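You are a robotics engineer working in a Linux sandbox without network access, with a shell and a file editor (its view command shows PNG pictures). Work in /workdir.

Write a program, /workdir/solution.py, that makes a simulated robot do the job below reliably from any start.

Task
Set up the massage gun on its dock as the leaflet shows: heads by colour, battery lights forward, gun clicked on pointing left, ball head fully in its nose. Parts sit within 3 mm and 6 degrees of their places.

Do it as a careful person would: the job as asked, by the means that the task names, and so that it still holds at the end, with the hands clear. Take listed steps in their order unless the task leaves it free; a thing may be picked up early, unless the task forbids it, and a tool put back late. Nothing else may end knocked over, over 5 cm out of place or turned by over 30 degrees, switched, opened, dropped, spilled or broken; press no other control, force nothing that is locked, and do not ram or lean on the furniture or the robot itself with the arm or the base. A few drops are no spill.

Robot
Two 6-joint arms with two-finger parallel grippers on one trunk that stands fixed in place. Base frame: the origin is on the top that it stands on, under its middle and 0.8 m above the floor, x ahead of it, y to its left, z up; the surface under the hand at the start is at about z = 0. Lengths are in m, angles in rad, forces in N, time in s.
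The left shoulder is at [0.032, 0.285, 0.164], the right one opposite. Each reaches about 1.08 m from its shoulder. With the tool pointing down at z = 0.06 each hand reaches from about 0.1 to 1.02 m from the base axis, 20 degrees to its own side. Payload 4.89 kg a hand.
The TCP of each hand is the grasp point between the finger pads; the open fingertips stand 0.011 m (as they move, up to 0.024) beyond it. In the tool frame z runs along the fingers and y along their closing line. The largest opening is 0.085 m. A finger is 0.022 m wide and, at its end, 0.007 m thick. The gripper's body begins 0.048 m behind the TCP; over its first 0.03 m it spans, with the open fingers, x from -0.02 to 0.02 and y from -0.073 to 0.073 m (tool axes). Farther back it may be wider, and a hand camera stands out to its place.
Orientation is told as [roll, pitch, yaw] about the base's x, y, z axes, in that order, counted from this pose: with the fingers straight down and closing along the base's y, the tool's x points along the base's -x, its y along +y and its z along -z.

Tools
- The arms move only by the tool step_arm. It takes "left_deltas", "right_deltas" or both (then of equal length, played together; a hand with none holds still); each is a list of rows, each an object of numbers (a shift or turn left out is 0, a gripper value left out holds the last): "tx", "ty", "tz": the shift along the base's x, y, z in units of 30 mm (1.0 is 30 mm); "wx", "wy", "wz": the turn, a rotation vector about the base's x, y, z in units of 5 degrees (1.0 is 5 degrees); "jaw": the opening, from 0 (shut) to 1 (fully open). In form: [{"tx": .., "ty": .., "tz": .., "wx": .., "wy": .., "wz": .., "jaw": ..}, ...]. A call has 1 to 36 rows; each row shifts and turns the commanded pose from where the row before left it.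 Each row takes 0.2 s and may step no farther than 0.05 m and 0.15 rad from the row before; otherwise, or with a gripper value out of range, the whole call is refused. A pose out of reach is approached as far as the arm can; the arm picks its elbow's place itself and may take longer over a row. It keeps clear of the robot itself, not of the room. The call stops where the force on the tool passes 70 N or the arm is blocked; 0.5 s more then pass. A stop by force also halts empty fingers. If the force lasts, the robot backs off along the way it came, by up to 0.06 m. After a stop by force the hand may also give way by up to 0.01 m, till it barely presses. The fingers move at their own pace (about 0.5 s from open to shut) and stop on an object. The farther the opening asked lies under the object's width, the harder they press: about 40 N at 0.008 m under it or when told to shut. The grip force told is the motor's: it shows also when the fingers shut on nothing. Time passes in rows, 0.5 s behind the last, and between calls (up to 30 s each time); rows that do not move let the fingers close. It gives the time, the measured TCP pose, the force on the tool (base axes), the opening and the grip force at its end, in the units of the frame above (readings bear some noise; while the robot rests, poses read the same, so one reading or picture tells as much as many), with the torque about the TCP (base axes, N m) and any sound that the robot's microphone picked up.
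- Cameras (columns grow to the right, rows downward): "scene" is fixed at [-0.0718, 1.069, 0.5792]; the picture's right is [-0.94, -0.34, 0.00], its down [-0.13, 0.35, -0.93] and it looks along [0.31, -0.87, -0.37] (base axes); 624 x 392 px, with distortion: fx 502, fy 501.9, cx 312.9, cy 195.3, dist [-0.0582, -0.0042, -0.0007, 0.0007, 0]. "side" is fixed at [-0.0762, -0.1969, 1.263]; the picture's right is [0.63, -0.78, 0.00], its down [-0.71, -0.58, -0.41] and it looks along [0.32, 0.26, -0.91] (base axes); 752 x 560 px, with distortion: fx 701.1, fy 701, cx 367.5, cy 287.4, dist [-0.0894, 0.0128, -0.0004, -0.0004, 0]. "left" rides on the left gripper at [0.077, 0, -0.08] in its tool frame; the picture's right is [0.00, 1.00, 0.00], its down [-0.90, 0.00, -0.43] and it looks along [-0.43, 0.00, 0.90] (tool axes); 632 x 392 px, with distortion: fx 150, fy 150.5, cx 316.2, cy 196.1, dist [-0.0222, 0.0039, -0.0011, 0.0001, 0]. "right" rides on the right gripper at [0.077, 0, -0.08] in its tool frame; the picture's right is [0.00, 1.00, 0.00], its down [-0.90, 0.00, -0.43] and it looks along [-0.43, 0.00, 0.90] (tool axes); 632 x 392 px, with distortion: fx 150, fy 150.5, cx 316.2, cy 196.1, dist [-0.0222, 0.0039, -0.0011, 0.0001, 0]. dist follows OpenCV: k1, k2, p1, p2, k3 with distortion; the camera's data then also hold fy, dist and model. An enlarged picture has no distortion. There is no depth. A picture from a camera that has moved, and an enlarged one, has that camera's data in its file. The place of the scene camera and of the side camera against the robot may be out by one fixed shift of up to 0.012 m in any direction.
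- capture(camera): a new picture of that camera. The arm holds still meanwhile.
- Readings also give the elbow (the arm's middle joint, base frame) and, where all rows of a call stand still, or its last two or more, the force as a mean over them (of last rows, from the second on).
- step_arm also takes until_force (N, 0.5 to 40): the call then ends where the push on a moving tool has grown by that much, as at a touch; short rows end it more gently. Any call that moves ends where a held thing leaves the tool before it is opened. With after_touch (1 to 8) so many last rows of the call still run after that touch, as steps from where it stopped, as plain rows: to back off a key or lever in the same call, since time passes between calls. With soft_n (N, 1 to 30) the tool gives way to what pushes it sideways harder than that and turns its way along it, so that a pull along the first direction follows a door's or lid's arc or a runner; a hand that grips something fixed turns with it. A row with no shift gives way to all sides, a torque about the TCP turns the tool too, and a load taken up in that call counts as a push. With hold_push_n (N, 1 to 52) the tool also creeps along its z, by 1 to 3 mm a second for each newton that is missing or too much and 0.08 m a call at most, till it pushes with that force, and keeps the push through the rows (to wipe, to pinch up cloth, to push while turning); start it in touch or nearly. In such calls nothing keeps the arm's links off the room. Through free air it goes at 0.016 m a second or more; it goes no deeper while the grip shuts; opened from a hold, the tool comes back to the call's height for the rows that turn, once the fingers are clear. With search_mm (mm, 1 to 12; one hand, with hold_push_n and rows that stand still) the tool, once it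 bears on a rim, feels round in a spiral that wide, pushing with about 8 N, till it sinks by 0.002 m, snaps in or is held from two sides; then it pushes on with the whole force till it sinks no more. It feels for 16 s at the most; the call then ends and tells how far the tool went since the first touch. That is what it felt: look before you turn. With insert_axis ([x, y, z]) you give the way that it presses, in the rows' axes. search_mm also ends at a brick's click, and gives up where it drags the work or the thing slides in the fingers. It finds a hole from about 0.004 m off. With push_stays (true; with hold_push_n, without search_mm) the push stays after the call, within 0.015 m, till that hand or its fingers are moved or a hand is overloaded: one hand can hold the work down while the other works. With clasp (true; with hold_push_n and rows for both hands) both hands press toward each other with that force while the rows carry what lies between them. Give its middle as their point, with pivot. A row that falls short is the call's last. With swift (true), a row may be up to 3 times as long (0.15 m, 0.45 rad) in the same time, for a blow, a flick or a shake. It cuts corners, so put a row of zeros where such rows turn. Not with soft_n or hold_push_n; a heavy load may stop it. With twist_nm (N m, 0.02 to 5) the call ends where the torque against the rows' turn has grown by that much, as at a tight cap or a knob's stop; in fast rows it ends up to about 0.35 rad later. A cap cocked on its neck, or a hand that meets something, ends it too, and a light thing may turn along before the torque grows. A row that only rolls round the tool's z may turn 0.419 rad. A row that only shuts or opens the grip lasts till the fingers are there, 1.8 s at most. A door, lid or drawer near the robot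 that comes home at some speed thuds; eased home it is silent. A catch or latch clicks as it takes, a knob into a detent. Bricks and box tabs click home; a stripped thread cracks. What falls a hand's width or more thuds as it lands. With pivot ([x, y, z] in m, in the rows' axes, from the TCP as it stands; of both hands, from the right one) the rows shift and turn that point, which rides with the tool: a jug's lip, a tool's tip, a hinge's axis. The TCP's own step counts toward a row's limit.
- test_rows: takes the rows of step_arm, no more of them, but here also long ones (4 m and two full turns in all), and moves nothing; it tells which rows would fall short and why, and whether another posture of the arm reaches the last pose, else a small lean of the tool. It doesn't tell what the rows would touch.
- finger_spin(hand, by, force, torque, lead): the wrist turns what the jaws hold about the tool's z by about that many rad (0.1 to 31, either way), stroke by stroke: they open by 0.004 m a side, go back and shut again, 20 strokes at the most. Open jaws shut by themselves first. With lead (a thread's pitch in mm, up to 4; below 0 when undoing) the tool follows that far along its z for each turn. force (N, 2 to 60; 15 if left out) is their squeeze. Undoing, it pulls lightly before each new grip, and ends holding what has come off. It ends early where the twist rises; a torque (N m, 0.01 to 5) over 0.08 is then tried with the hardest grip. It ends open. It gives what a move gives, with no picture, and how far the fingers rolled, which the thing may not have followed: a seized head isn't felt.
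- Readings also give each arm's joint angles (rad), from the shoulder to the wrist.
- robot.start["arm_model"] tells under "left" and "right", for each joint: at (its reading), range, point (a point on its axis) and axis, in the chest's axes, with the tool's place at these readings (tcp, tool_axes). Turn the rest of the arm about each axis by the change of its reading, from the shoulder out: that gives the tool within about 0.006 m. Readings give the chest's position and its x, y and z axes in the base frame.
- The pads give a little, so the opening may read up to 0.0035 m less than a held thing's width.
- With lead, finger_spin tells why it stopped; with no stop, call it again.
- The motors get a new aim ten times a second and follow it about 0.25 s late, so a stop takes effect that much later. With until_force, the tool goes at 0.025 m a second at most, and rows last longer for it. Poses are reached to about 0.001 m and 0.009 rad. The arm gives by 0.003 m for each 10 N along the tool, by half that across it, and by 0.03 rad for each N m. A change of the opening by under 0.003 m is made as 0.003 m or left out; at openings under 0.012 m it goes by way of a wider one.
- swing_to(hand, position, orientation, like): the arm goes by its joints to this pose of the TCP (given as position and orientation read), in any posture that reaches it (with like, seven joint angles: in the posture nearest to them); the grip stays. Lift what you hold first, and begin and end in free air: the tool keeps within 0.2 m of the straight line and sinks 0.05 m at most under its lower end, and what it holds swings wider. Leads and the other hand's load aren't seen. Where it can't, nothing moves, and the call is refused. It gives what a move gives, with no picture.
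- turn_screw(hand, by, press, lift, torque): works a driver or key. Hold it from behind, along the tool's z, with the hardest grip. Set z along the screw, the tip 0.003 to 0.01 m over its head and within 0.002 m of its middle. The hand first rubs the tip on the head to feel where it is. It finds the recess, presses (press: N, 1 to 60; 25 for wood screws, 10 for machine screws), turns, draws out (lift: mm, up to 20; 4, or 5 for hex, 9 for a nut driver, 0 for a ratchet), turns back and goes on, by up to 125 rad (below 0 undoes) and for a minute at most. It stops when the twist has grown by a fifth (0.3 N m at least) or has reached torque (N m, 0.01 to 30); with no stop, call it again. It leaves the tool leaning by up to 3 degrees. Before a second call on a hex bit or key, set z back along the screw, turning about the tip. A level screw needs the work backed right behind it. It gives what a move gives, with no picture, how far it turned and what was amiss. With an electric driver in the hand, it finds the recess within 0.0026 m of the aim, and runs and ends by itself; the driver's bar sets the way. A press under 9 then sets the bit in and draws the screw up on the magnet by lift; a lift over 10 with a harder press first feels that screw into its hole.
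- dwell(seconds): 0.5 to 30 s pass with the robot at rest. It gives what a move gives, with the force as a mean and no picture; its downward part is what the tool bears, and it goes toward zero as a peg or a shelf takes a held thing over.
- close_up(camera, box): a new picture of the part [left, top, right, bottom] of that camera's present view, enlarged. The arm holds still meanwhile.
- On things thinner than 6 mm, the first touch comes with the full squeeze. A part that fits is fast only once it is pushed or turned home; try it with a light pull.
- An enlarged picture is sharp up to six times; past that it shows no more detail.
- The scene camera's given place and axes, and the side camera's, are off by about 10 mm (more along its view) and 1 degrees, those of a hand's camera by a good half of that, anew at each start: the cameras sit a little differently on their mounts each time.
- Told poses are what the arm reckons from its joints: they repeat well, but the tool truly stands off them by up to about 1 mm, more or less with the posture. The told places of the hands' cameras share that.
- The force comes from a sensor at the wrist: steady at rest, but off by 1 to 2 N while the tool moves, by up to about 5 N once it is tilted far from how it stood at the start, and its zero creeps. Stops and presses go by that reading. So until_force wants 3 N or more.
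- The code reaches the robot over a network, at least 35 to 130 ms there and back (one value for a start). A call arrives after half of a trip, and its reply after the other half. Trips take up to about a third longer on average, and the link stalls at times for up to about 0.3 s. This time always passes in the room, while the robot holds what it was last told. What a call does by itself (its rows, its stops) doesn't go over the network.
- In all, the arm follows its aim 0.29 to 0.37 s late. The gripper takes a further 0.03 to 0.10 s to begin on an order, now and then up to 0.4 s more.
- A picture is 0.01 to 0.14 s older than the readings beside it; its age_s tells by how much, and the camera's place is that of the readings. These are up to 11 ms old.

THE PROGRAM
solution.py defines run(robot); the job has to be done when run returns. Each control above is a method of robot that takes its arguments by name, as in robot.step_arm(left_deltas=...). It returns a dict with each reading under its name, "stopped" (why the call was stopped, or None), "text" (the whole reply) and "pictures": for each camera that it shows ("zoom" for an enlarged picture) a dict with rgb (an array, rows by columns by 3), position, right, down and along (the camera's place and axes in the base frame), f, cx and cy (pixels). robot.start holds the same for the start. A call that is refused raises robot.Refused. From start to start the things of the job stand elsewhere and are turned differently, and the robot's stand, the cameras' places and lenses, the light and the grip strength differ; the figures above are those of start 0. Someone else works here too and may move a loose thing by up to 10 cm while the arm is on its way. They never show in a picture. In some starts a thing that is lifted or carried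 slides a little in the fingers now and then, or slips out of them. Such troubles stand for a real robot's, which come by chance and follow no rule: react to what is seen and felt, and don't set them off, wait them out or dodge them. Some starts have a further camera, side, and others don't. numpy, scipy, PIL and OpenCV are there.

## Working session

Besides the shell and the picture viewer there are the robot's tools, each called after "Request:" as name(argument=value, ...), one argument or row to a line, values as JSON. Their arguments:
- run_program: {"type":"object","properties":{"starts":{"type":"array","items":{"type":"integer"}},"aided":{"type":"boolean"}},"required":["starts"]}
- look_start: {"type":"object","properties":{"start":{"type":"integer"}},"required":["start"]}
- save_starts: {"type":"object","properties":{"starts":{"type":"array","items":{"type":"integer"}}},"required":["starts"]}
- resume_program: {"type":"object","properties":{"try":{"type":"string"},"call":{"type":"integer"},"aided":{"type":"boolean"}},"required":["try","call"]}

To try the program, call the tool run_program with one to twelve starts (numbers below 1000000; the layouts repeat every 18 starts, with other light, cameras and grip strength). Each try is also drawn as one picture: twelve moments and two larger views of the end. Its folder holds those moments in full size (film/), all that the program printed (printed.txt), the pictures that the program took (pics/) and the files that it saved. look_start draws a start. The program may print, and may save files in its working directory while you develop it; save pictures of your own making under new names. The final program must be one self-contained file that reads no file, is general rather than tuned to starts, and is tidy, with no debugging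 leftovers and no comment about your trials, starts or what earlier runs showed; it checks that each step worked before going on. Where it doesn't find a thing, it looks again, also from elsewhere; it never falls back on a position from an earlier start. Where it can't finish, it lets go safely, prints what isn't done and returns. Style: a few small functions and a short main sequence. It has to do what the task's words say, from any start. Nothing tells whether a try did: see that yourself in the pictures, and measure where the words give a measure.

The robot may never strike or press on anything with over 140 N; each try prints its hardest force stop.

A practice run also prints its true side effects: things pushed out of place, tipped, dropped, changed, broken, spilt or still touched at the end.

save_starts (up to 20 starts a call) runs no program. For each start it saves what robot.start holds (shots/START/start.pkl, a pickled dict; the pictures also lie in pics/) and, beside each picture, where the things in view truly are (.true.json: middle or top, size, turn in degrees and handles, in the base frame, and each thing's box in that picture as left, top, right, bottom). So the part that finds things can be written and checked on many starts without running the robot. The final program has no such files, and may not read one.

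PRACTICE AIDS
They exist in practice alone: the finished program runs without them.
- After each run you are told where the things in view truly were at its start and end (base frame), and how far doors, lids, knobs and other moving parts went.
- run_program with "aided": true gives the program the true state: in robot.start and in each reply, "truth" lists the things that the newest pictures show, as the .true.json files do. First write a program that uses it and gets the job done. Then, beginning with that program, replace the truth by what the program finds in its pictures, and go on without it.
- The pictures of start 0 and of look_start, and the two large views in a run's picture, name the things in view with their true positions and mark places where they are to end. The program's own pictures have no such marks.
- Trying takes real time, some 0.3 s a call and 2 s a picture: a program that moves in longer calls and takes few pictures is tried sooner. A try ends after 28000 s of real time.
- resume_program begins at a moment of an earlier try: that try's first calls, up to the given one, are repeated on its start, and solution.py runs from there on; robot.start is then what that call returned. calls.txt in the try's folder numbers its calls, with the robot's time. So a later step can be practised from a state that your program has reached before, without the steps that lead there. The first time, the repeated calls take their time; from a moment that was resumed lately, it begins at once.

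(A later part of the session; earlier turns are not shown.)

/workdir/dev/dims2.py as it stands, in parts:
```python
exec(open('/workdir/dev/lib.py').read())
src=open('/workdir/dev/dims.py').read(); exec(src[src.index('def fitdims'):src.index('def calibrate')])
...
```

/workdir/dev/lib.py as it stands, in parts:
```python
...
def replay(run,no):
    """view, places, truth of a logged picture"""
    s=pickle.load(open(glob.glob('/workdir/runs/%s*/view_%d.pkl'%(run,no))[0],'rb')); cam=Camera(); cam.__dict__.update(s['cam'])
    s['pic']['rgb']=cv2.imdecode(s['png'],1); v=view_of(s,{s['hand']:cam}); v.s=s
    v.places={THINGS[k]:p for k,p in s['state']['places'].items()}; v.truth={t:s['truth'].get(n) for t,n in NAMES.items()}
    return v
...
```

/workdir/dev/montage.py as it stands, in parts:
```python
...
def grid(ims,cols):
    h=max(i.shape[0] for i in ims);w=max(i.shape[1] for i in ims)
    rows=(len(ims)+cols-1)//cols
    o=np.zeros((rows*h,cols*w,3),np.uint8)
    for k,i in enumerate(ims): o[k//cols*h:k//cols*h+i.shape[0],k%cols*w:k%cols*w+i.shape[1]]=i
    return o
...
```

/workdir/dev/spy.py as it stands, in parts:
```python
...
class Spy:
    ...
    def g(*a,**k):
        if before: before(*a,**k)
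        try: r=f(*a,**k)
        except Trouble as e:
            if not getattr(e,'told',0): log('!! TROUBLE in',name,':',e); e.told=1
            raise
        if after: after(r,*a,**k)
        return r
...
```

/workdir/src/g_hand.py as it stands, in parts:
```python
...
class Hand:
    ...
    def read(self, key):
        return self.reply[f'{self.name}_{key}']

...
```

```bash
cd /workdir; sed -n '/^\[214 /,/^\[281 /p' runs/033_start447/log.txt | grep -vE "confirm|search" | cut -c1-170 | head -30; echo; sed -n '/^\[398 /,$p' runs/033_start449/log.txt | cut -c1-200 | head -40; echo; sed -n '/^\[128 /,/^\[219 /p' runs/033_start445/log.txt | grep -vE "confirm|search" | cut -c1-170
```

```text
[214 756s]   find cushion head 4 merit 0.60 err [-1.2, 1.2, -0.0] tilt 76.1/75 at [0.347, -0.151, 0.024]
[214 764s]   way_round cushion head at [0.347, -0.151, 0.024] axis [0.5, -0.8, 0.2]
[214 768s] == MOVE cushion head right cost 6.5 w 0 lean 0/0 from [0.347, -0.151, 0.024] to [0.347, -0.241, 0.024] cam [-1.0, 0.0, 0.0]
[220 790s]   feel short 0.7 off [0.3, -0.1, -0.6] F [-1.2, -0.1, -0.1]
[221 801s]   feel short 1.4 off [-1.2, -0.8, -0.1] F [-1.3, 1.4, 0.5]
[230 822s]   find cushion head 4 merit 0.75 err [-0.2, 1.2, -1.0] tilt 73.9/75 at [0.349, -0.217, 0.023]
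[230 831s]   way_round cushion head at [0.349, -0.217, 0.023] axis [0.7, -0.6, 0.3]
[230 836s] == MOVE cushion head right cost 5.0 w 0 lean 0/0 from [0.349, -0.217, 0.023] to [0.349, -0.247, 0.023] cam [-1.0, 0.0, -0.0]
[236 858s]   feel short 0.4 off [-0.4, -0.2, 0.0] F [-1.4, -0.2, -0.5]
[237 861s]   feel short 0.5 off [0.1, 0.4, 0.3] F [-1.2, 1.2, 0.3]
[246 882s]   find cushion head 4 merit 0.79 err [0.4, 0.7, -0.9] tilt 74.4/75 at [0.348, -0.226, 0.023]
[246 891s]   way_round cushion head at [0.348, -0.226, 0.023] axis [0.8, -0.6, 0.3]
[246 897s] == MOVE cushion head right cost 4.7 w 0 lean 0/0 from [0.348, -0.226, 0.023] to [0.348, -0.241, 0.023] cam [-1.0, 0.0, -0.0]
[252 919s]   feel short 0.7 off [0.4, 0.6, 0.0] F [-0.5, 0.3, -0.3]
[253 921s]   feel short 0.3 off [-0.2, 0.2, -0.1] F [-1.0, 0.0, -0.4]
[262 945s]   find cushion head 4 merit 0.79 err [0.5, 0.9, -0.6] tilt 74.4/75 at [0.349, -0.226, 0.023]
[262 954s]   way_round cushion head at [0.349, -0.226, 0.023] axis [0.8, -0.6, 0.3]
[262 959s] == MOVE cushion head right cost 4.8 w 0 lean 0/0 from [0.349, -0.226, 0.023] to [0.349, -0.241, 0.023] cam [-1.0, 0.0, 0.0]
[270 983s]   feel short 0.8 off [-0.5, 0.6, 0.1] F [-1.6, 0.2, -0.5]
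[271 984s]   feel short 0.5 off [0.2, 0.4, 0.3] F [-1.3, 0.6, -0.9]
[280 1005s]   find cushion head 4 merit 0.78 err [0.5, 0.9, -0.8] tilt 74.4/75 at [0.349, -0.226, 0.023]
[280 1012s]   way_round cushion head at [0.349, -0.226, 0.023] axis [0.8, -0.6, 0.3]
[280 1017s] == MOVE cushion head right cost 4.8 w 0 lean 0/0 from [0.349, -0.226, 0.023] to [0.349, -0.241, 0.023] cam [-1.0, 0.0, 0.0]
[286 1038s]   feel short 0.9 off [-0.6, -0.6, -0.3] F [-0.3, 0.9, -0.2]
[287 1039s]   feel short 0.7 off [0.1, 0.5, -0.6] F [-1.0, 0.3, -0.9]
[296 1060s]   find cushion head 4 merit 0.78 err [0.6, 0.8, -0.7] tilt 74.3/75 at [0.349, -0.226, 0.023]
[296 1067s]   way_round cushion head at [0.349, -0.226, 0.023] axis [0.8, -0.6, 0.3]
[296 1071s] == MOVE cushion head right cost 4.7 w 0 lean 0/0 from [0.349, -0.226, 0.023] to [0.349, -0.241, 0.023] cam [-1.0, 0.0, -0.0]
[303 1094s]   feel short 0.6 off [-0.3, -0.4, -0.4] F [-1.4, 0.7, -0.5]
[304 1095s]   feel short 0.7 off [-0.3, -0.3, -0.5] F [-1.8, 0.2, -1.2]

[398 1309s]   confirm dock True [396, 398] share 0.99 vis 1525 err [0.6, -0.2, 0.6] tilt 0.1/0 dyaw -0.1
[398 1309s]   confirm gun True [396, 398] share 0.93 vis 1113 err [0.7, 0.4, 0.0] tilt 0.1/0 dyaw -0.1
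[398 1309s]   inspected gun seated [-0.2, -0.2, -0.4] tilt 0.0 yaw 0.0 | true [0.265, 0.05, 0.141] -90.0 0 
[398 1309s] == MOVE ball head left cost 3.5 w 36 lean 0/0 from [0.25, 0.181, 0.029] to [0.266, 0.128, 0.161] cam [0.0, 1.0, -0.0]
[402 1320s]   confirm ball head True [402] share 0.89 vis 204 err [0.6, -0.3, -0.3] tilt 89.6/90
[406 1326s]   feel short 1.0 off [0.3, 0.4, -0.9] F [0.6, 0.1, 0.1]
[408 1332s]   picked w 0.0357 grip 40.7
[410 1337s]   gauge [410] shares [0.78, 0.62] vis 183 tip shift [-0.7, 0.1, 0.7] rot [-0.0, 3.1, 0.1] err [0.5, -1.0, -0.0] tilt 87.0/86
[411 1338s]   confirm dock True [411] share 0.89 vis 164 err [0.3, 0.6, 0.5] tilt 0.1/0 dyaw 0.0
[412 1339s]   confirm gun True [412] share 0.82 vis 302 err [0.4, 0.0, -0.0] tilt 0.1/0 dyaw -0.0
[414 1353s]   feel short 1.8 off [0.4, 1.7, -0.1] F [-0.3, 1.2, 0.5]
[415 1356s]   feel short 0.8 off [-0.2, 0.7, 0.4] F [-0.1, 0.0, -0.6]
[421 1376s]   confirm dock True [419, 421] share 0.97 vis 1312 err [0.4, -0.2, 0.3] tilt 0.1/0 dyaw -0.1
[421 1376s]   confirm gun True [419, 421] share 0.92 vis 1023 err [0.3, 0.4, -0.1] tilt 0.1/0 dyaw 0.1
[421 1376s]   confirm ball head True [419, 421] share 0.88 vis 374 err [-0.1, 0.1, 0.1] tilt 94.0/94
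[421 1376s]   inspected ball head NOT SEATED [-0.9, 1.7, -1.9] tilt 3.9 yaw 1.8 | true [0.265, 0.13, 0.159] 113.0 94 [0.6, -0.5, 1.9]
[421 1376s] == MOVE ball head left cost 0.6 w 36 lean 4/0 from [0.265, 0.13, 0.159] to [0.266, 0.128, 0.161] cam [-0.0, -1.0, 0.0]
[424 1385s]   confirm ball head True [424] share 1.00 vis 125 err [-0.2, 0.9, 0.0] tilt 94.0/94
[427 1390s]   feel short 0.7 off [0.5, 0.2, -0.4] F [0.3, 0.3, 0.2]
[429 1396s]   picked w 0.0357 grip 39.6
[431 1400s]   gauge [431] shares [0.88, 0.89] vis 154 tip shift [-0.1, 0.5, -0.4] rot [0.0, 0.9, 0.3] err [-0.0, 0.8, 0.0] tilt 91.1/91
[432 1401s]   confirm dock True [432] share 1.00 vis 243 err [0.5, 0.5, 0.2] tilt 0.1/0 dyaw 0.0
[433 1402s]   confirm gun True [433] share 0.90 vis 289 err [0.3, 2.3, -0.2] tilt 0.1/0 dyaw -0.0
[437 1419s]   feel short 1.3 off [0.0, 0.3, 1.3] F [0.4, 1.2, 0.0]
[438 1423s]   feel short 0.8 off [0.5, 0.1, -0.6] F [0.9, 2.6, 2.1]
[444 1440s]   confirm dock True [442, 444] share 0.99 vis 740 err [0.8, -0.1, 0.3] tilt 0.1/0 dyaw -0.0
[444 1441s]   confirm gun True [442, 444] share 0.92 vis 971 err [0.6, 1.0, 0.4] tilt 0.1/0 dyaw -0.2
[444 1441s]   confirm ball head True [442, 444] share 0.84 vis 351 err [0.2, 0.2, 0.8] tilt 94.3/94
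[444 1441s]   inspected ball head seated [0.2, 0.9, -1.1] tilt 4.3 yaw -1.4 | true [0.266, 0.129, 0.159] 135.0 94 [1.0, 0.2, 0.5]
[450 1454s]   confirm dock True [446, 448, 450] share 0.97 vis 3201 err [0.3, -0.0, 0.2] tilt 0.1/0 dyaw -0.0
[451 1459s] TRUE {'flat': ([0.294, -0.038, 0.049], -11.0, 0), 'bull': ([0.295, -0.095, 0.059], -168.0, 0), 'fork': ([0.294, -0.152, 0.059], -90.0, 0), 'wedg': ([0.236, -0.038, 0.058], 90.0, 0), 'cush'
[451 1459s] END

[128 558s]   find spiked head 4 merit 0.68 err [0.2, 0.2, -1.1] tilt 80.8/81 dyaw -25.9 at [0.451, 0.021, 0.021]
[128 560s] == MOVE spiked head right cost 15.1 w 32 lean 9/12 from [0.451, 0.021, 0.021] to [0.391, 0.205, 0.025] cam [-0.9, -0.5, -0.0]
[134 582s]   feel short 2.2 off [-0.5, 0.2, 2.2] F [-2.1, 0.7, 4.0]
[136 588s]   picked w 0.0317 grip 31.3
[137 591s]    reply right stopped in row 6 (right hand): the held thing left the tool; the comma thud F [0.7, 0.6, 0.3] at [0.4546, 0.0337, 0.1623] w 0.0223
[137 591s] !! TROUBLE in put : the right hand was stopped: stopped in row 6 (right hand): the held thing left the tool; the commanded pose is now the measured one
[147 612s]   find spiked head 4 merit 0.72 err [0.9, 0.5, -0.7] tilt 79.5/80 dyaw 28.2 at [0.464, 0.015, 0.019]
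[147 614s] == MOVE spiked head right cost 22.7 w 32 lean 18/19 from [0.464, 0.015, 0.019] to [0.341, 0.24, 0.025] cam [-0.8, -0.5, 0.3]
[153 631s]   feel short 9.0 off [-2.0, -0.4, 8.8] F [-0.8, 1.3, 0.1]
[154 633s] !! TROUBLE in close_in : the fingers met something on their way to the spiked head
[163 657s]   find spiked head 4 merit 0.71 err [0.7, 0.5, -0.3] tilt 79.9/80 dyaw 4.0 at [0.465, 0.014, 0.019]
[163 663s]   way_round spiked head at [0.465, 0.014, 0.019] axis [0.2, -1.0, 0.2]
[163 667s] == MOVE spiked head left cost 14.0 w 0 lean 0/0 from [0.465, 0.014, 0.019] to [0.465, -0.226, 0.019] cam [-1.0, 0.0, 0.0]
[171 696s]   feel short 0.9 off [0.3, -0.1, -0.8] F [-0.2, -0.8, 0.8]
[173 725s]   feel short 0.7 off [0.1, -0.0, -0.7] F [0.2, -0.2, 0.4]
[183 756s]   find spiked head 4 merit 0.69 err [0.6, 0.2, -1.0] tilt 75.8/76 dyaw -20.3 at [0.468, -0.208, 0.015]
[183 763s]   way_round spiked head at [0.468, -0.208, 0.015] axis [0.1, -1.0, 0.2]
[183 768s] == MOVE spiked head left cost 14.9 w 0 lean 0/0 from [0.468, -0.208, 0.015] to [0.467, -0.283, 0.015] cam [-1.0, 0.0, -0.0]
[191 796s]   feel short 0.6 off [0.3, 0.2, -0.4] F [0.1, -0.4, 0.8]
[192 802s]   feel short 0.9 off [0.2, 0.8, 0.0] F [0.4, 0.4, 1.6]
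[202 845s]   find spiked head 4 merit 0.54 err [-0.0, -0.5, -1.0] tilt 75.7/76 dyaw 0.7 at [0.469, -0.265, 0.013]
[202 854s]   way_round spiked head at [0.469, -0.265, 0.013] axis [0.2, -0.9, 0.2]
[202 857s] == MOVE spiked head left cost 13.4 w 0 lean 23/23 from [0.469, -0.265, 0.013] to [0.439, -0.265, 0.013] cam [0.0, 1.0, -0.0]
[209 892s]   feel short 1.0 off [0.9, 0.1, -0.6] F [0.7, 0.0, 2.4]
[210 895s]   feel short 21.4 off [21.3, 0.3, 1.2] F [3.1, 0.1, 3.4]
[220 939s]   find spiked head 4 merit 0.58 err [0.6, 0.4, -0.9] tilt 75.2/76 dyaw 23.3 at [0.5, -0.253, 0.013]
[220 947s]   way_round spiked head at [0.5, -0.253, 0.013] axis [0.7, -0.7, 0.3]
[220 949s] !! TROUBLE in way_round : the fingers cannot get at the spiked head
[229 996s]   find spiked head 4 merit 0.67 err [0.5, 0.3, -0.4] tilt 75.2/76 dyaw 1.0 at [0.5, -0.253, 0.014]
[229 997s]   (will drop at row 4)
[229 997s] == MOVE cushion head right cost 1.0 w 34 lean 0/0 from [0.396, -0.082, 0.04] to [0.237, -0.045, 0.053] cam [-0.7, -0.7, 0.0]
[238 1020s]   feel short 0.7 off [0.3, 0.3, -0.6] F [-0.4, 0.5, 0.1]
[240 1026s]   picked w 0.0341 grip 27.8
[241 1029s]    DROPPED at [0.3644, -0.0747, 0.1901]
[241 1029s] !! TROUBLE in put : the right hand was stopped: the held thing left the tool (injected)
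[251 1048s]   find cushion head 4 merit 0.80 err [0.4, 0.3, -1.2] tilt 0.0/0 at [0.395, -0.083, 0.04]
[251 1049s] == MOVE cushion head right cost 1.4 w 34 lean 0/0 from [0.395, -0.083, 0.04] to [0.237, -0.045, 0.053] cam [-1.0, 0.3, 0.0]
[259 1065s]   feel short 1.1 off [-0.3, -0.8, 0.7] F [-1.0, 1.1, 0.1]
[261 1071s]   picked w 0.0341 grip 35.8
[263 1078s]   gauge [263] shares [0.84, 0.59] vis 176 tip shift [0.1, 0.4, 0.3] rot [0.1, -0.3, -0.0] err [1.7, 0.2, -0.3] tilt 0.3/0
[266 1093s]   feel short 3.4 off [-0.5, 0.2, 3.4] F [-0.3, 0.7, 1.1]
[272 1104s]   inspected cushion head seated [-0.7, -0.1, -0.9] tilt 0.0 yaw -2.3 | true [0.235, -0.045, 0.053] -73.0 0 
[272 1104s] == MOVE wedge head right cost 3.5 w 32 lean 0/0 from [0.395, 0.083, 0.046] to [0.237, 0.012, 0.058] cam [-1.0, 0.0, 0.0]
[280 1117s]   feel short 1.0 off [0.2, -0.4, 0.9] F [-0.6, 0.2, -0.2]
[282 1124s]   picked w 0.0319 grip 39.3
[284 1130s]   gauge [284] shares [0.98, 0.99] vis 140 tip shift [0.3, 0.4, 0.6] rot [-0.0, -0.4, -0.1] err [0.3, 0.1, -0.1] tilt 0.2/0 dyaw -0.1
[287 1142s]   feel short 4.3 off [0.0, 0.7, 4.3] F [0.2, 0.5, 0.5]
[293 1152s]   inspected wedge head seated [-0.3, 0.8, -0.8] tilt 0.0 yaw 0.7 | true [0.236, 0.012, 0.058] -90.0 0 
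[293 1158s]   way_round spiked head at [0.5, -0.253, 0.014] axis [0.7, -0.7, 0.3]
[293 1160s] !! TROUBLE in way_round : the fingers cannot get at the spiked head
[301 1192s]   find spiked head 4 merit 0.61 err [0.5, 0.5, -0.7] tilt 75.7/76 dyaw 5.4 at [0.499, -0.253, 0.013]
[301 1199s]   way_round spiked head at [0.499, -0.253, 0.013] axis [0.7, -0.7, 0.2]
[301 1200s] !! TROUBLE in way_round : the fingers cannot get at the spiked head
[309 1235s]   find spiked head 4 merit 0.62 err [0.3, 0.4, -0.6] tilt 75.5/76 dyaw 23.9 at [0.499, -0.253, 0.013]
[309 1243s]   way_round spiked head at [0.499, -0.253, 0.013] axis [0.7, -0.7, 0.2]
[309 1248s] !! TROUBLE in way_round : the fingers cannot get at the spiked head
[317 1285s]   find spiked head 4 merit 0.64 err [0.4, 0.5, -0.4] tilt 75.3/76 dyaw -2.2 at [0.499, -0.252, 0.014]
[317 1285s]   (will drop at row 2)
[317 1285s] == MOVE battery right cost 1.3 w 36 lean 0/0 from [0.314, 0.179, 0.059] to [0.266, 0.088, 0.065] cam [1.0, -0.0, -0.0]
[327 1309s]   feel short 0.6 off [-0.2, 0.5, 0.0] F [-1.0, 0.3, 0.8]
[329 1315s]    DROPPED at [0.3144, 0.1793, 0.1248]
[329 1315s] !! TROUBLE in pick : the right hand was stopped: the held thing left the tool (injected)
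[340 1349s]   find battery 4 merit 0.77 err [-0.0, 0.3, -0.5] tilt 0.0/0 dyaw 0.2 at [0.314, 0.179, 0.058]
[340 1349s] == MOVE battery left cost 0.7 w 36 lean 0/0 from [0.314, 0.179, 0.058] to [0.266, 0.088, 0.065] cam [-1.0, 0.0, 0.0]
[348 1365s]   feel short 0.7 off [0.5, -0.1, 0.5] F [0.7, -0.1, 1.5]
[350 1371s]   picked w 0.036 grip 33.0
[352 1377s]   gauge [352] shares [0.8, 0.84] vis 415 tip shift [-0.3, 0.1, 0.3] rot [0.3, -0.3, -0.1] err [0.7, 0.6, -0.0] tilt 0.5/1 dyaw 0.0
[355 1391s]   feel short 3.9 off [0.6, 0.5, 3.8] F [0.6, 0.6, -0.2]
[361 1403s]   inspected battery seated [0.3, 0.0, -0.2] tilt 0.0 yaw -0.3 | true [0.265, 0.088, 0.065] -90.0 0 
[361 1403s] == MOVE gun right cost 9.7 w 35 lean 26/60 from [0.349, -0.237, 0.031] to [0.265, 0.101, 0.141] cam [0.5, -0.0, -0.9]
[368 1421s]   feel short 0.6 off [0.4, -0.5, 0.0] F [0.0, 1.7, 0.0]
[370 1427s]   picked w 0.036 grip 37.5
[372 1438s]   gauge [372] shares [0.94, 0.43] vis 145 tip shift [-0.1, 0.4, -1.6] rot [0.0, 0.0, -0.0] err [0.7, 0.6, -0.1] tilt 0.2/0 dyaw -0.2
[375 1454s]   feel short 5.7 off [-0.2, -0.5, 5.7] F [-0.5, 0.6, -2.5]
[382 1473s]   inspected gun seated [0.6, -0.0, 1.0] tilt 0.0 yaw 0.2 | true [0.266, 0.1, 0.142] -90.0 0 
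[382 1473s] == PRESS
[385 1491s]   feel short 6.9 off [0.3, -0.7, 6.9] F [-1.1, 0.4, 0.8]
[389 1510s]    reply right None snap F [-3.5, -1.3, 23.9] at [0.2674, 0.0876, 0.2086] w 0.0
[392 1516s]   pressed, clicked True
[396 1527s]   inspected gun seated [0.3, 0.2, -0.1] tilt 0.0 yaw 0.3 | true [0.266, 0.1, 0.141] -90.0 0 
[396 1528s]   (will drop at row 3)
[396 1528s] == MOVE ball head left cost 6.6 w 36 lean 21/21 from [0.25, 0.231, 0.029] to [0.266, 0.178, 0.161] cam [0.1, -1.0, 0.2]
[403 1545s]   feel short 1.1 off [0.6, -0.9, -0.1] F [-0.1, 0.2, 0.9]
[405 1549s]   picked w 0.036 grip 31.8
[406 1553s]    DROPPED at [0.2549, 0.2498, 0.1666]
[406 1553s] !! TROUBLE in put : the left hand was stopped: the held thing left the tool (injected)
[416 1579s]   find ball head 4 merit 0.74 err [0.0, 0.0, -0.5] tilt 76.4/76 at [0.309, 0.154, 0.024]
[416 1586s]   way_round ball head at [0.309, 0.154, 0.024] axis [1.0, -0.1, 0.2]
[416 1589s] !! TROUBLE in way_round : the fingers cannot get at the ball head
[424 1617s]   find ball head 4 merit 0.82 err [0.1, -0.0, -0.2] tilt 76.4/76 at [0.309, 0.154, 0.024]
[424 1624s]   way_round ball head at [0.309, 0.154, 0.024] axis [1.0, -0.1, 0.2]
[424 1627s] !! TROUBLE in way_round : the fingers cannot get at the ball head
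[432 1654s]   find ball head 4 merit 0.82 err [-0.0, 0.0, -0.2] tilt 76.4/76 at [0.309, 0.154, 0.024]
[432 1660s]   way_round ball head at [0.309, 0.154, 0.024] axis [1.0, -0.1, 0.2]
[432 1663s] !! TROUBLE in way_round : the fingers cannot get at the ball head
[440 1689s]   find ball head 4 merit 0.82 err [0.1, 0.1, -0.3] tilt 76.4/76 at [0.309, 0.154, 0.024]
[440 1695s]   way_round ball head at [0.309, 0.154, 0.024] axis [1.0, -0.1, 0.2]
[440 1697s] !! TROUBLE in way_round : the fingers cannot get at the ball head
[448 1725s]   find ball head 4 merit 0.82 err [0.0, -0.1, -0.2] tilt 76.5/76 at [0.309, 0.154, 0.024]
[448 1733s]   way_round ball head at [0.309, 0.154, 0.024] axis [1.0, -0.1, 0.2]
[448 1737s] !! TROUBLE in way_round : the fingers cannot get at the ball head
[456 1763s]   find ball head 4 merit 0.83 err [0.0, 0.1, -0.3] tilt 76.5/76 at [0.309, 0.154, 0.024]
[456 1768s]   way_round ball head at [0.309, 0.154, 0.024] axis [1.0, -0.1, 0.2]
[456 1771s] == MOVE ball head left cost 21.8 w 0 lean 23/23 from [0.309, 0.154, 0.024] to [0.283, 0.169, 0.024] cam [-0.9, 0.5, -0.0]
[462 1793s]   feel short 0.7 off [-0.7, -0.2, 0.0] F [0.5, 0.3, 1.0]
[463 1797s]   feel short 0.8 off [0.8, -0.1, -0.1] F [1.0, -0.6, 0.7]
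[472 1822s]   find ball head 4 merit 0.83 err [-0.6, 0.4, -0.2] tilt 76.6/77 at [0.3, 0.169, 0.024]
[472 1825s] == MOVE ball head left cost 14.6 w 36 lean 22/33 from [0.3, 0.169, 0.024] to [0.391, 0.24, 0.027] cam [-0.9, 0.1, 0.5]
[478 1840s]   feel short 1.9 off [1.4, -0.2, 1.3] F [0.4, -0.2, 0.6]
[480 1845s]   picked w 0.036 grip 32.0
[482 1851s]   gauge [482] shares [0.87, 0.9] vis 196 tip shift [0.5, 0.5, 2.0] rot [-0.1, -0.8, 0.1] err [0.5, 0.5, 0.0] tilt 89.1/90
[486 1864s]   feel short 4.1 off [-0.2, 0.9, 4.0] F [0.7, -1.2, 0.7]
[496 1886s]   find ball head 4 merit 0.85 err [-0.2, 0.1, -0.3] tilt 76.7/77 at [0.386, 0.241, 0.024]
[496 1887s] == MOVE ball head left cost 2.6 w 36 lean 2/15 from [0.386, 0.241, 0.024] to [0.266, 0.178, 0.161] cam [-0.0, -1.0, 0.3]
[504 1900s]   feel short 0.4 off [0.3, -0.1, -0.2] F [1.0, -0.1, 1.2]
[506 1904s]   picked w 0.0355 grip 30.9
[508 1912s]   gauge [508] shares [0.91, 0.91] vis 176 tip shift [0.5, -0.2, -0.4] rot [0.1, 0.3, -0.2] err [-0.3, 0.4, 0.3] tilt 90.1/90
[512 1927s]   feel short 0.6 off [-0.3, -0.2, 0.5] F [0.3, 2.2, 2.0]
[513 1930s]   feel short 1.0 off [-0.3, -0.8, 0.5] F [0.1, 1.8, 1.6]
[519 1946s]   inspected ball head seated [-0.5, 0.6, -1.7] tilt 3.5 yaw -1.4 | true [0.265, 0.179, 0.16] 173.0 94 [0.7, -0.3, 0.5]
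[525 1972s]   way_round spiked head at [0.499, -0.252, 0.014] axis [0.7, -0.7, 0.3]
[525 1974s] !! TROUBLE in way_round : the fingers cannot get at the spiked head
[535 2012s]   find spiked head 4 merit 0.68 err [0.4, 0.3, -0.7] tilt 75.4/76 dyaw -2.5 at [0.499, -0.253, 0.013]
[535 2022s]   way_round spiked head at [0.499, -0.253, 0.013] axis [0.7, -0.7, 0.3]
[535 2024s] !! TROUBLE in way_round : the fingers cannot get at the spiked head
[543 2056s]   find spiked head 4 merit 0.63 err [0.4, 0.5, -0.8] tilt 75.3/76 dyaw 23.7 at [0.499, -0.253, 0.013]
[543 2065s]   way_round spiked head at [0.499, -0.253, 0.013] axis [0.7, -0.7, 0.3]
[543 2068s] !! TROUBLE in way_round : the fingers cannot get at the spiked head
[551 2102s]   find spiked head 4 merit 0.61 err [0.4, 0.5, -0.7] tilt 75.5/76 dyaw -2.5 at [0.499, -0.253, 0.013]
[551 2112s]   way_round spiked head at [0.499, -0.253, 0.013] axis [0.7, -0.7, 0.3]
[551 2114s] !! TROUBLE in way_round : the fingers cannot get at the spiked head
[559 2145s]   find spiked head 4 merit 0.61 err [0.4, 0.5, -0.5] tilt 75.4/76 dyaw 1.3 at [0.499, -0.253, 0.014]
[559 2155s]   way_round spiked head at [0.499, -0.253, 0.014] axis [0.7, -0.7, 0.3]
[559 2157s] !! TROUBLE in way_round : the fingers cannot get at the spiked head
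[567 2186s]   find spiked head 4 merit 0.62 err [0.4, 0.6, -0.5] tilt 75.4/76 dyaw -2.2 at [0.499, -0.252, 0.013]
[567 2196s]   way_round spiked head at [0.499, -0.252, 0.013] axis [0.7, -0.7, 0.3]
[567 2199s] !! TROUBLE in way_round : the fingers cannot get at the spiked head
[574 2227s] TRUE {'flat': ([0.294, 0.012, 0.049], -90.0, 0), 'bull': ([0.294, -0.045, 0.059], 149.0, 0), 'fork': ([0.295, -0.102, 0.059], -90.0, 0), 'wedg': ([0.236, 0.01
[574 2227s] END
```

```bash
cd /workdir; cat > /tmp/v.py <<'E'
exec(open('/workdir/dev/lib.py').read())
ims=[]
for run,nos in (('033_start447',(254,256,258,260,262)),('033_start445',(212,213,214,215,216,217,218,219)),('033_start448',range(480,500))):
    got=[n for n in nos if glob.glob('/workdir/runs/%s/view_%d.pkl'%(run,n))][-3:]
    for n in got:
        v=replay(run,n); im=(v.raw[...,::-1]*255).astype(np.uint8).copy(); cv2.putText(im,'%s %d'%(run[-3:],n),(5,20),0,.6,(0,255,255),2); ims.append(im)
cv2.imwrite('/workdir/view/g.png',grid(ims,3))
E
mkdir -p view; python3 /tmp/v.py
```

```text
(no output)
```

View /workdir/view/g.png

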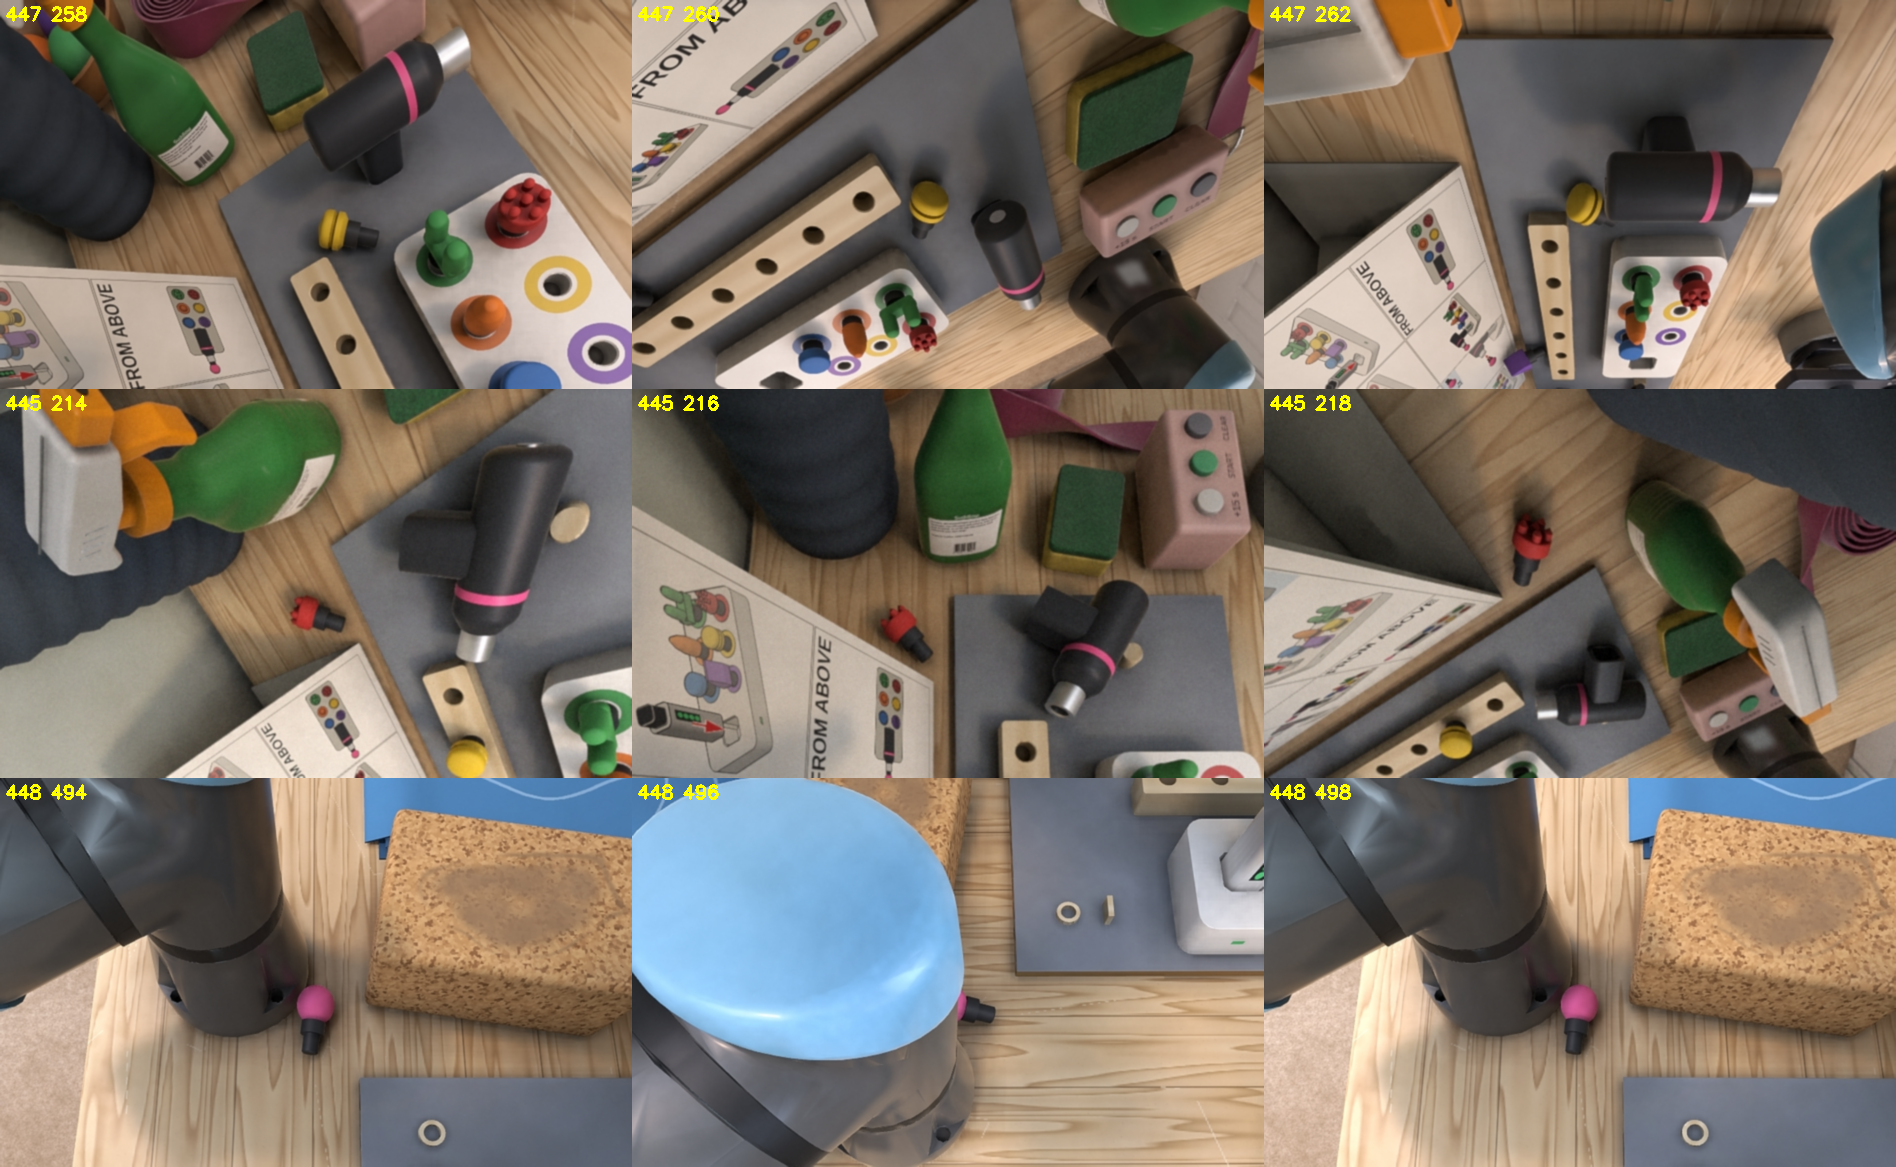

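```bash
cd /workdir && wc -l src/*.py && cat dev/build.sh && cat src/a_base.py src/b_things.py
```

```text
  141 src/a_base.py
   91 src/b_things.py
  195 src/c_see.py
  149 src/d_find.py
  124 src/e_reach.py
  147 src/f_plan.py
  140 src/g_hand.py
  163 src/h_bench.py
  241 src/i_job.py
 1391 total
#!/bin/sh
# usage: dev/build.sh [extra dev files appended]
cd /workdir && python3 - "$@" <<'PY'
import sys,glob,re,ast
s='\n\n\n'.join(open(f).read().strip() for f in sorted(glob.glob('src/*.py'))+sys.argv[1:])+'\n'
s=re.sub(r'\n{4,}','\n\n\n',s); ast.parse(s); open('solution.py','w').write(s)
PY
wc -l solution.py
"""Sets up the massage gun on its dock: six heads by colour, battery, gun, ball head.

The hand cameras are calibrated on the dock. Every part is found by fitting its outline to
pictures, carried with a grasp that is clear at both ends, and checked where it was put.
Poses are 4x4 matrices in the base frame and lengths are metres; shape tables are millimetres.
"""
import collections
import contextlib
import functools
import itertools

import cv2
import numpy as np
from scipy import ndimage
from scipy.spatial import ConvexHull
from scipy.spatial.transform import Rotation

MM = 0.001
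UP = np.array([0.0, 0.0, 1.0])
RAYS = Rotation.random(60, random_state=0).apply(UP)


class Trouble(Exception):
    """A step did not work out."""


# ---------------------------------------------------------------- poses

def pose(position=(0, 0, 0), axes=np.eye(3)):
    position, axes = np.asarray(position, float), np.asarray(axes, float)
    out = np.zeros(np.broadcast_shapes(position.shape[:-1], axes.shape[:-2]) + (4, 4))
    out[..., :3, :3], out[..., :3, 3], out[..., 3, 3] = axes, position, 1
    return out


def spin(axis, degrees):
    """The turn(s) about the x, y or z axis."""
    vector = np.multiply.outer(np.radians(degrees), np.eye(3)['xyz'.index(axis)])
    return pose(axes=Rotation.from_rotvec(vector).as_matrix())


def nudge(step):
    """The pose(s) for a shift followed by a rotation vector."""
    step = np.asarray(step, float)
    return pose(step[..., :3], Rotation.from_rotvec(step[..., 3:]).as_matrix())


def shifted(poses, shift):
    return pose(shift) @ poses


def carry(poses, points):
    return points @ np.swapaxes(poses[..., :3, :3], -1, -2) + poses[..., None, :3, 3]


def inverse(poses):
    return np.linalg.inv(poses)


def about(frame, steps):
    """The motion(s) given by a shift and a turn in a frame's own axes."""
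    return frame @ nudge(steps) @ inverse(frame)


def length(vectors):
    return np.linalg.norm(vectors, axis=-1)


def unit(vectors):
    return vectors / np.maximum(length(vectors), 1e-9)[..., None]


def angle(a, b):
    return np.degrees(np.arccos(np.clip(np.sum(unit(a) * unit(b), -1), -1, 1)))


def apart(a, b):
    """Distance and angle in degrees between poses."""
    trace = np.sum(a[..., :3, :3] * b[..., :3, :3], (-1, -2))
    return length(a[..., :3, 3] - b[..., :3, 3]), np.degrees(np.arccos(np.clip((trace - 1) / 2, -1, 1)))


def heading(poses):
    return np.degrees(np.arctan2(poses[..., 1, 0], poses[..., 0, 0]))


def level(place, height):
    return shifted(spin('z', heading(place)), [*place[:2, 3], height])


def ramp(value, low, high):
    return np.clip((value - low) / (high - low), 0, 1)


# ---------------------------------------------------------------- shapes

class Solid:
    """A convex piece of one colour."""

    def __init__(self, colour, corners):
        hull = ConvexHull(corners)
        self.colour = colour
        self.corners = hull.points[hull.vertices]
        self.planes = np.unique(hull.equations.round(6), axis=0)
        self.low, self.high = self.corners.min(0), self.corners.max(0)
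        self.middle = (self.low + self.high) / 2
        self.rough = self.corners[np.unique((RAYS @ self.corners.T).argmax(1))]

    def distance(self, points):
        return (points @ self.planes[:, :3].T + self.planes[:, 3]).max(-1)

    def hides(self, eye, points):
        """Whether the solid lies between the eye and each of the points."""
        start = self.planes[:, :3] @ eye + self.planes[:, 3] + 0.15 * MM
        rate = (points - eye) @ self.planes[:, :3].T + 1e-12
        enter = np.where(rate < 0, -start / rate, 0).max(-1)
        leave = np.where(rate > 0, -start / rate, 1).min(-1)
        return np.maximum(enter, 0) < np.minimum(leave, 1)


def loft(colour, sections, at=(0, 0, 0), turn=np.eye(4), steps=7):
    """A solid through sections (z, radius) or (z, corner radius, half x, half y)."""
    arc = np.linspace(0, np.pi / 2, steps)
    corners = []
    for z, radius, *half in sections:
        quarter = np.subtract(half or [radius, radius], radius) + radius * np.c_[np.cos(arc), np.sin(arc)]
        corners += [np.c_[quarter * signs, np.full(steps, z)] for signs in itertools.product((1, -1), repeat=2)]
    return Solid(colour, (carry(turn, np.vstack(corners)) + at) * MM)


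def block(xs, ys, zs, colour=None):
    return Solid(colour, np.array(list(itertools.product(xs, ys, zs))) * MM)


def prism(profile, half_width):
    return Solid(None, np.array([(x, y, z) for x, z in profile for y in (-half_width, half_width)]) * MM)


def dome(z, radius, first=0, height=None):
    return [(z + (height or radius) * np.sin(a), radius * np.cos(a)) for a in np.radians(np.arange(first, 91, 15))]

# ---------------------------------------------------------------- the things of the job

class Thing:
    """A rigid thing. Its first solid is the one to look for; it enters its seat along its own -z.

    holds: where the fingers may close on it, the best first; fold: how many turns about z look alike;
    seat: its place on its base, kept as seen from the dock; depth: how far it goes in there.
    """

    def __init__(self, name, solids, holds=(), fold=1, base=None, seat=np.eye(4), depth=0):
        self.name, self.solids, self.holds, self.fold = name, solids, holds, fold
        self.base, self.seat, self.depth = base, base.seat @ seat if base else seat, depth * MM
        self.corners = np.vstack([solid.corners for solid in solids])
        self.middle = (self.corners.min(0) + self.corners.max(0)) / 2
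        self.radius = length(self.corners - self.middle).max()
        self.alike = spin('z', np.arange(fold) * 360 / fold)

    def centre(self, places):
        return carry(places, self.middle[None])[..., 0, :]


def hold(z, width, turn=0, x=0, y=0, rise=0, spare=False):
    """A pose whose y axis is a line along which the fingers may close, the width there, and whether it is a last resort."""
    return pose(MM * np.array([x, y, z])) @ spin('z', turn - 90) @ spin('x', rise), width * MM, spare


ROUND = 24
BOARD_TOP, DOCK_TOP = 9 * MM, 43 * MM
SOCKETS = {'green': (29, -102), 'orange': (29, -45), 'blue': (29, 12),
           'red': (-29, -102), 'yellow': (-29, -45), 'purple': (-29, 12)}
BOARD = Thing('board', [block((-135, 135), (-300, 300), (-9, 0), 'grey'), block((57, 93), (-165, 165), (0, 22), 'wood'),
                        loft('wood', [(0, 10.5), (15, 10.5)], (-30, -232, 0)), block((-81, -59), (202, 208), (0, 10), 'wood')])
DOCK = Thing('dock', [loft('white', [(-34, 16, 62, 135), (0, 16, 62, 135)])] +
             [loft(colour, [(0, 21.35), (0.2, 21.35)], (x, y, 0), steps=9) for colour, (x, y) in SOCKETS.items()])
STEM = [loft('black', [(18, 11.5), (30, 11.5)]), loft('black', [(0, 6.8), (1.2, 8), (18, 8)])]
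SIDEWAYS = spin('y', -90)


def head(name, solids, holds, fold):
    seat = shifted(spin('z', -90), np.r_[SOCKETS[solids[0].colour], -18] * MM)
    tall = max(solid.high[2] for solid in solids) / MM
    holds += [hold(z, width, turn) for z, width in ((24, 23), (6, 16)) for turn in {ROUND: [0], 5: [0, 18], 2: [0, 90]}[fold]]
    holds += [hold(tall / 2, tall, rise=90)]
    return Thing(name + ' head', solids + STEM, holds, fold, DOCK, seat, 18)


HEADS = [
    head('fork', [loft('green', [(30.3, 3, 18, 5.7), (33.3, 6, 21, 8.7), (39, 6, 21, 8.7), (42, 3, 18, 5.7)])] +
         [loft('green', [(37, 8)] + dome(59, 8), (x, 0, 0)) for x in (-13, 13)], [hold(40, 17, 90), hold(40, 42)], 2),
    head('bullet', [loft('orange', [(30, 12.5)] + dome(38, 12.9, height=30))], [hold(38, 25.5)], ROUND),
    head('flat', [loft('blue', [(30, 11.5), (36, 17), (46.5, 17), (48, 15.5)])], [hold(40, 34)], ROUND),
    head('spiked', [loft('red', [(30, 12), (34, 16), (45.5, 16), (47, 14.5)])] +
         [loft('spike', [(47, 3.6), (51, 3.6), (55, 0.3)], spin('z', turn)[:3, 0] * -out, steps=4)
          for turn, out in [(0, 0)] + [(72 * k, 11) for k in range(5)]], [hold(39, 32, turn) for turn in (0, 12, 24)], 5),
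    head('cushion', [loft('yellow', [(30, 12), (34, 17), (49, 17), (52, 15), (56, 0.5)])], [hold(41, 34)], ROUND),
    head('wedge', [loft('purple', [(30, 1.5, 14.5, 9.1), (32, 3, 16, 10.6), (64, 2.4, 16, 3.2), (66, 0.8, 14.5, 1.7)])],
         [hold(41, 32), hold(30, 23, 90)], 2)]
WEDGE = HEADS[-1]
BATTERY = Thing('battery', [loft('black', [(82, 5.5, 11.5, 13.5), (100, 5.5, 11.5, 13.5)]),
                            loft('silver', [(0, 9, 18, 20), (82, 9, 18, 20)])],
                [hold(z, width, turn, spare=z < 50) for z in (68, 52, 30, 12) for width, turn in ((36, 0), (40, 90))] +
                [hold(93, width, turn, spare=True) for width, turn in ((23, 0), (27, 90))],
                1, DOCK, shifted(spin('z', -90), [0, 88 * MM, -28 * MM]), 28)
LIGHTS = MM * np.array([(x, -20.3, z) for x in (-1, 0, 1) for z in range(53, 74)])
GUN = Thing('gun', [loft('pink', [(22, 24.2), (28, 24.2)], (0, 0, 64), SIDEWAYS),
                    loft('black', [(-51.2, 20), (-47.2, 23.8), (22, 23.8)], (0, 0, 64), SIDEWAYS),
                    loft('black', [(28, 23.8), (41.5, 23.8), (53.7, 15)], (0, 0, 64), SIDEWAYS),
                    loft('silver', [(53.7, 13.6), (76.3, 13.6)], (0, 0, 64), SIDEWAYS),
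                    loft('black', [(0, 8, 17.5, 19.8), (50, 8, 17.5, 19.8)])],
            [hold(64, 47.6, 90)] + [hold(z, 35, y=y) for y in (-8, 0, 8) for z in (15, 21)] +
            [hold(64, width, 90, x, rise=rise, spare=rise != 90)
             for x, width in ((-33, 47.6), (35, 47.6), (41, 47.6), (-66, 27)) for rise in (90, 0, 45, -45)],
            1, BATTERY, pose([0, 0, 82 * MM]), 18)
BALL = Thing('ball head', [loft('pink', dome(46, 18.1, -60))] + STEM,
             [hold(46, 36, turn) for turn in range(45, 136, 15)] + [hold(6, 16, 90), hold(32, 64, rise=90, spare=True)],
             ROUND, GUN, shifted(SIDEWAYS, [-58.3 * MM, 0, 64 * MM]), 18)
BALL.alike = BALL.alike[:1]  # It hangs straightest in the nose when it stays the same way up.
PARTS = HEADS + [BATTERY, GUN, BALL]

# Round the board the bench is cluttered: the hands keep out of these spaces, given from the board's middle.
KEEP_OUT = [block((-400, 500), (-900, 900), (-60, -9)),
            prism([(158, -9), (310, 260), (400, 260), (400, -9)], 235),
            block((360, 500), (-900, 900), (0, 800)), block((-40, 500), (-900, 900), (770, 800)),
            block((-140, 140), (360, 560), (-9, 70)), block((160, 360), (300, 560), (-9, 70)),
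            block((-130, -45), (-480, -320), (-9, 55)), block((-45, 60), (-430, -325), (-9, 26)),
            block((65, 175), (-400, -330), (-9, 220)), block((185, 360), (-490, -335), (-9, 325)),
            block((-140, 360), (-700, -430), (-9, 80))]
UNSEEN = block((-200, 200), (-400, 400), (0, 105))
MAST = prism([(-200, 0), (55, 0), (55, 200), (-30, 900), (-200, 900)], 50)
```

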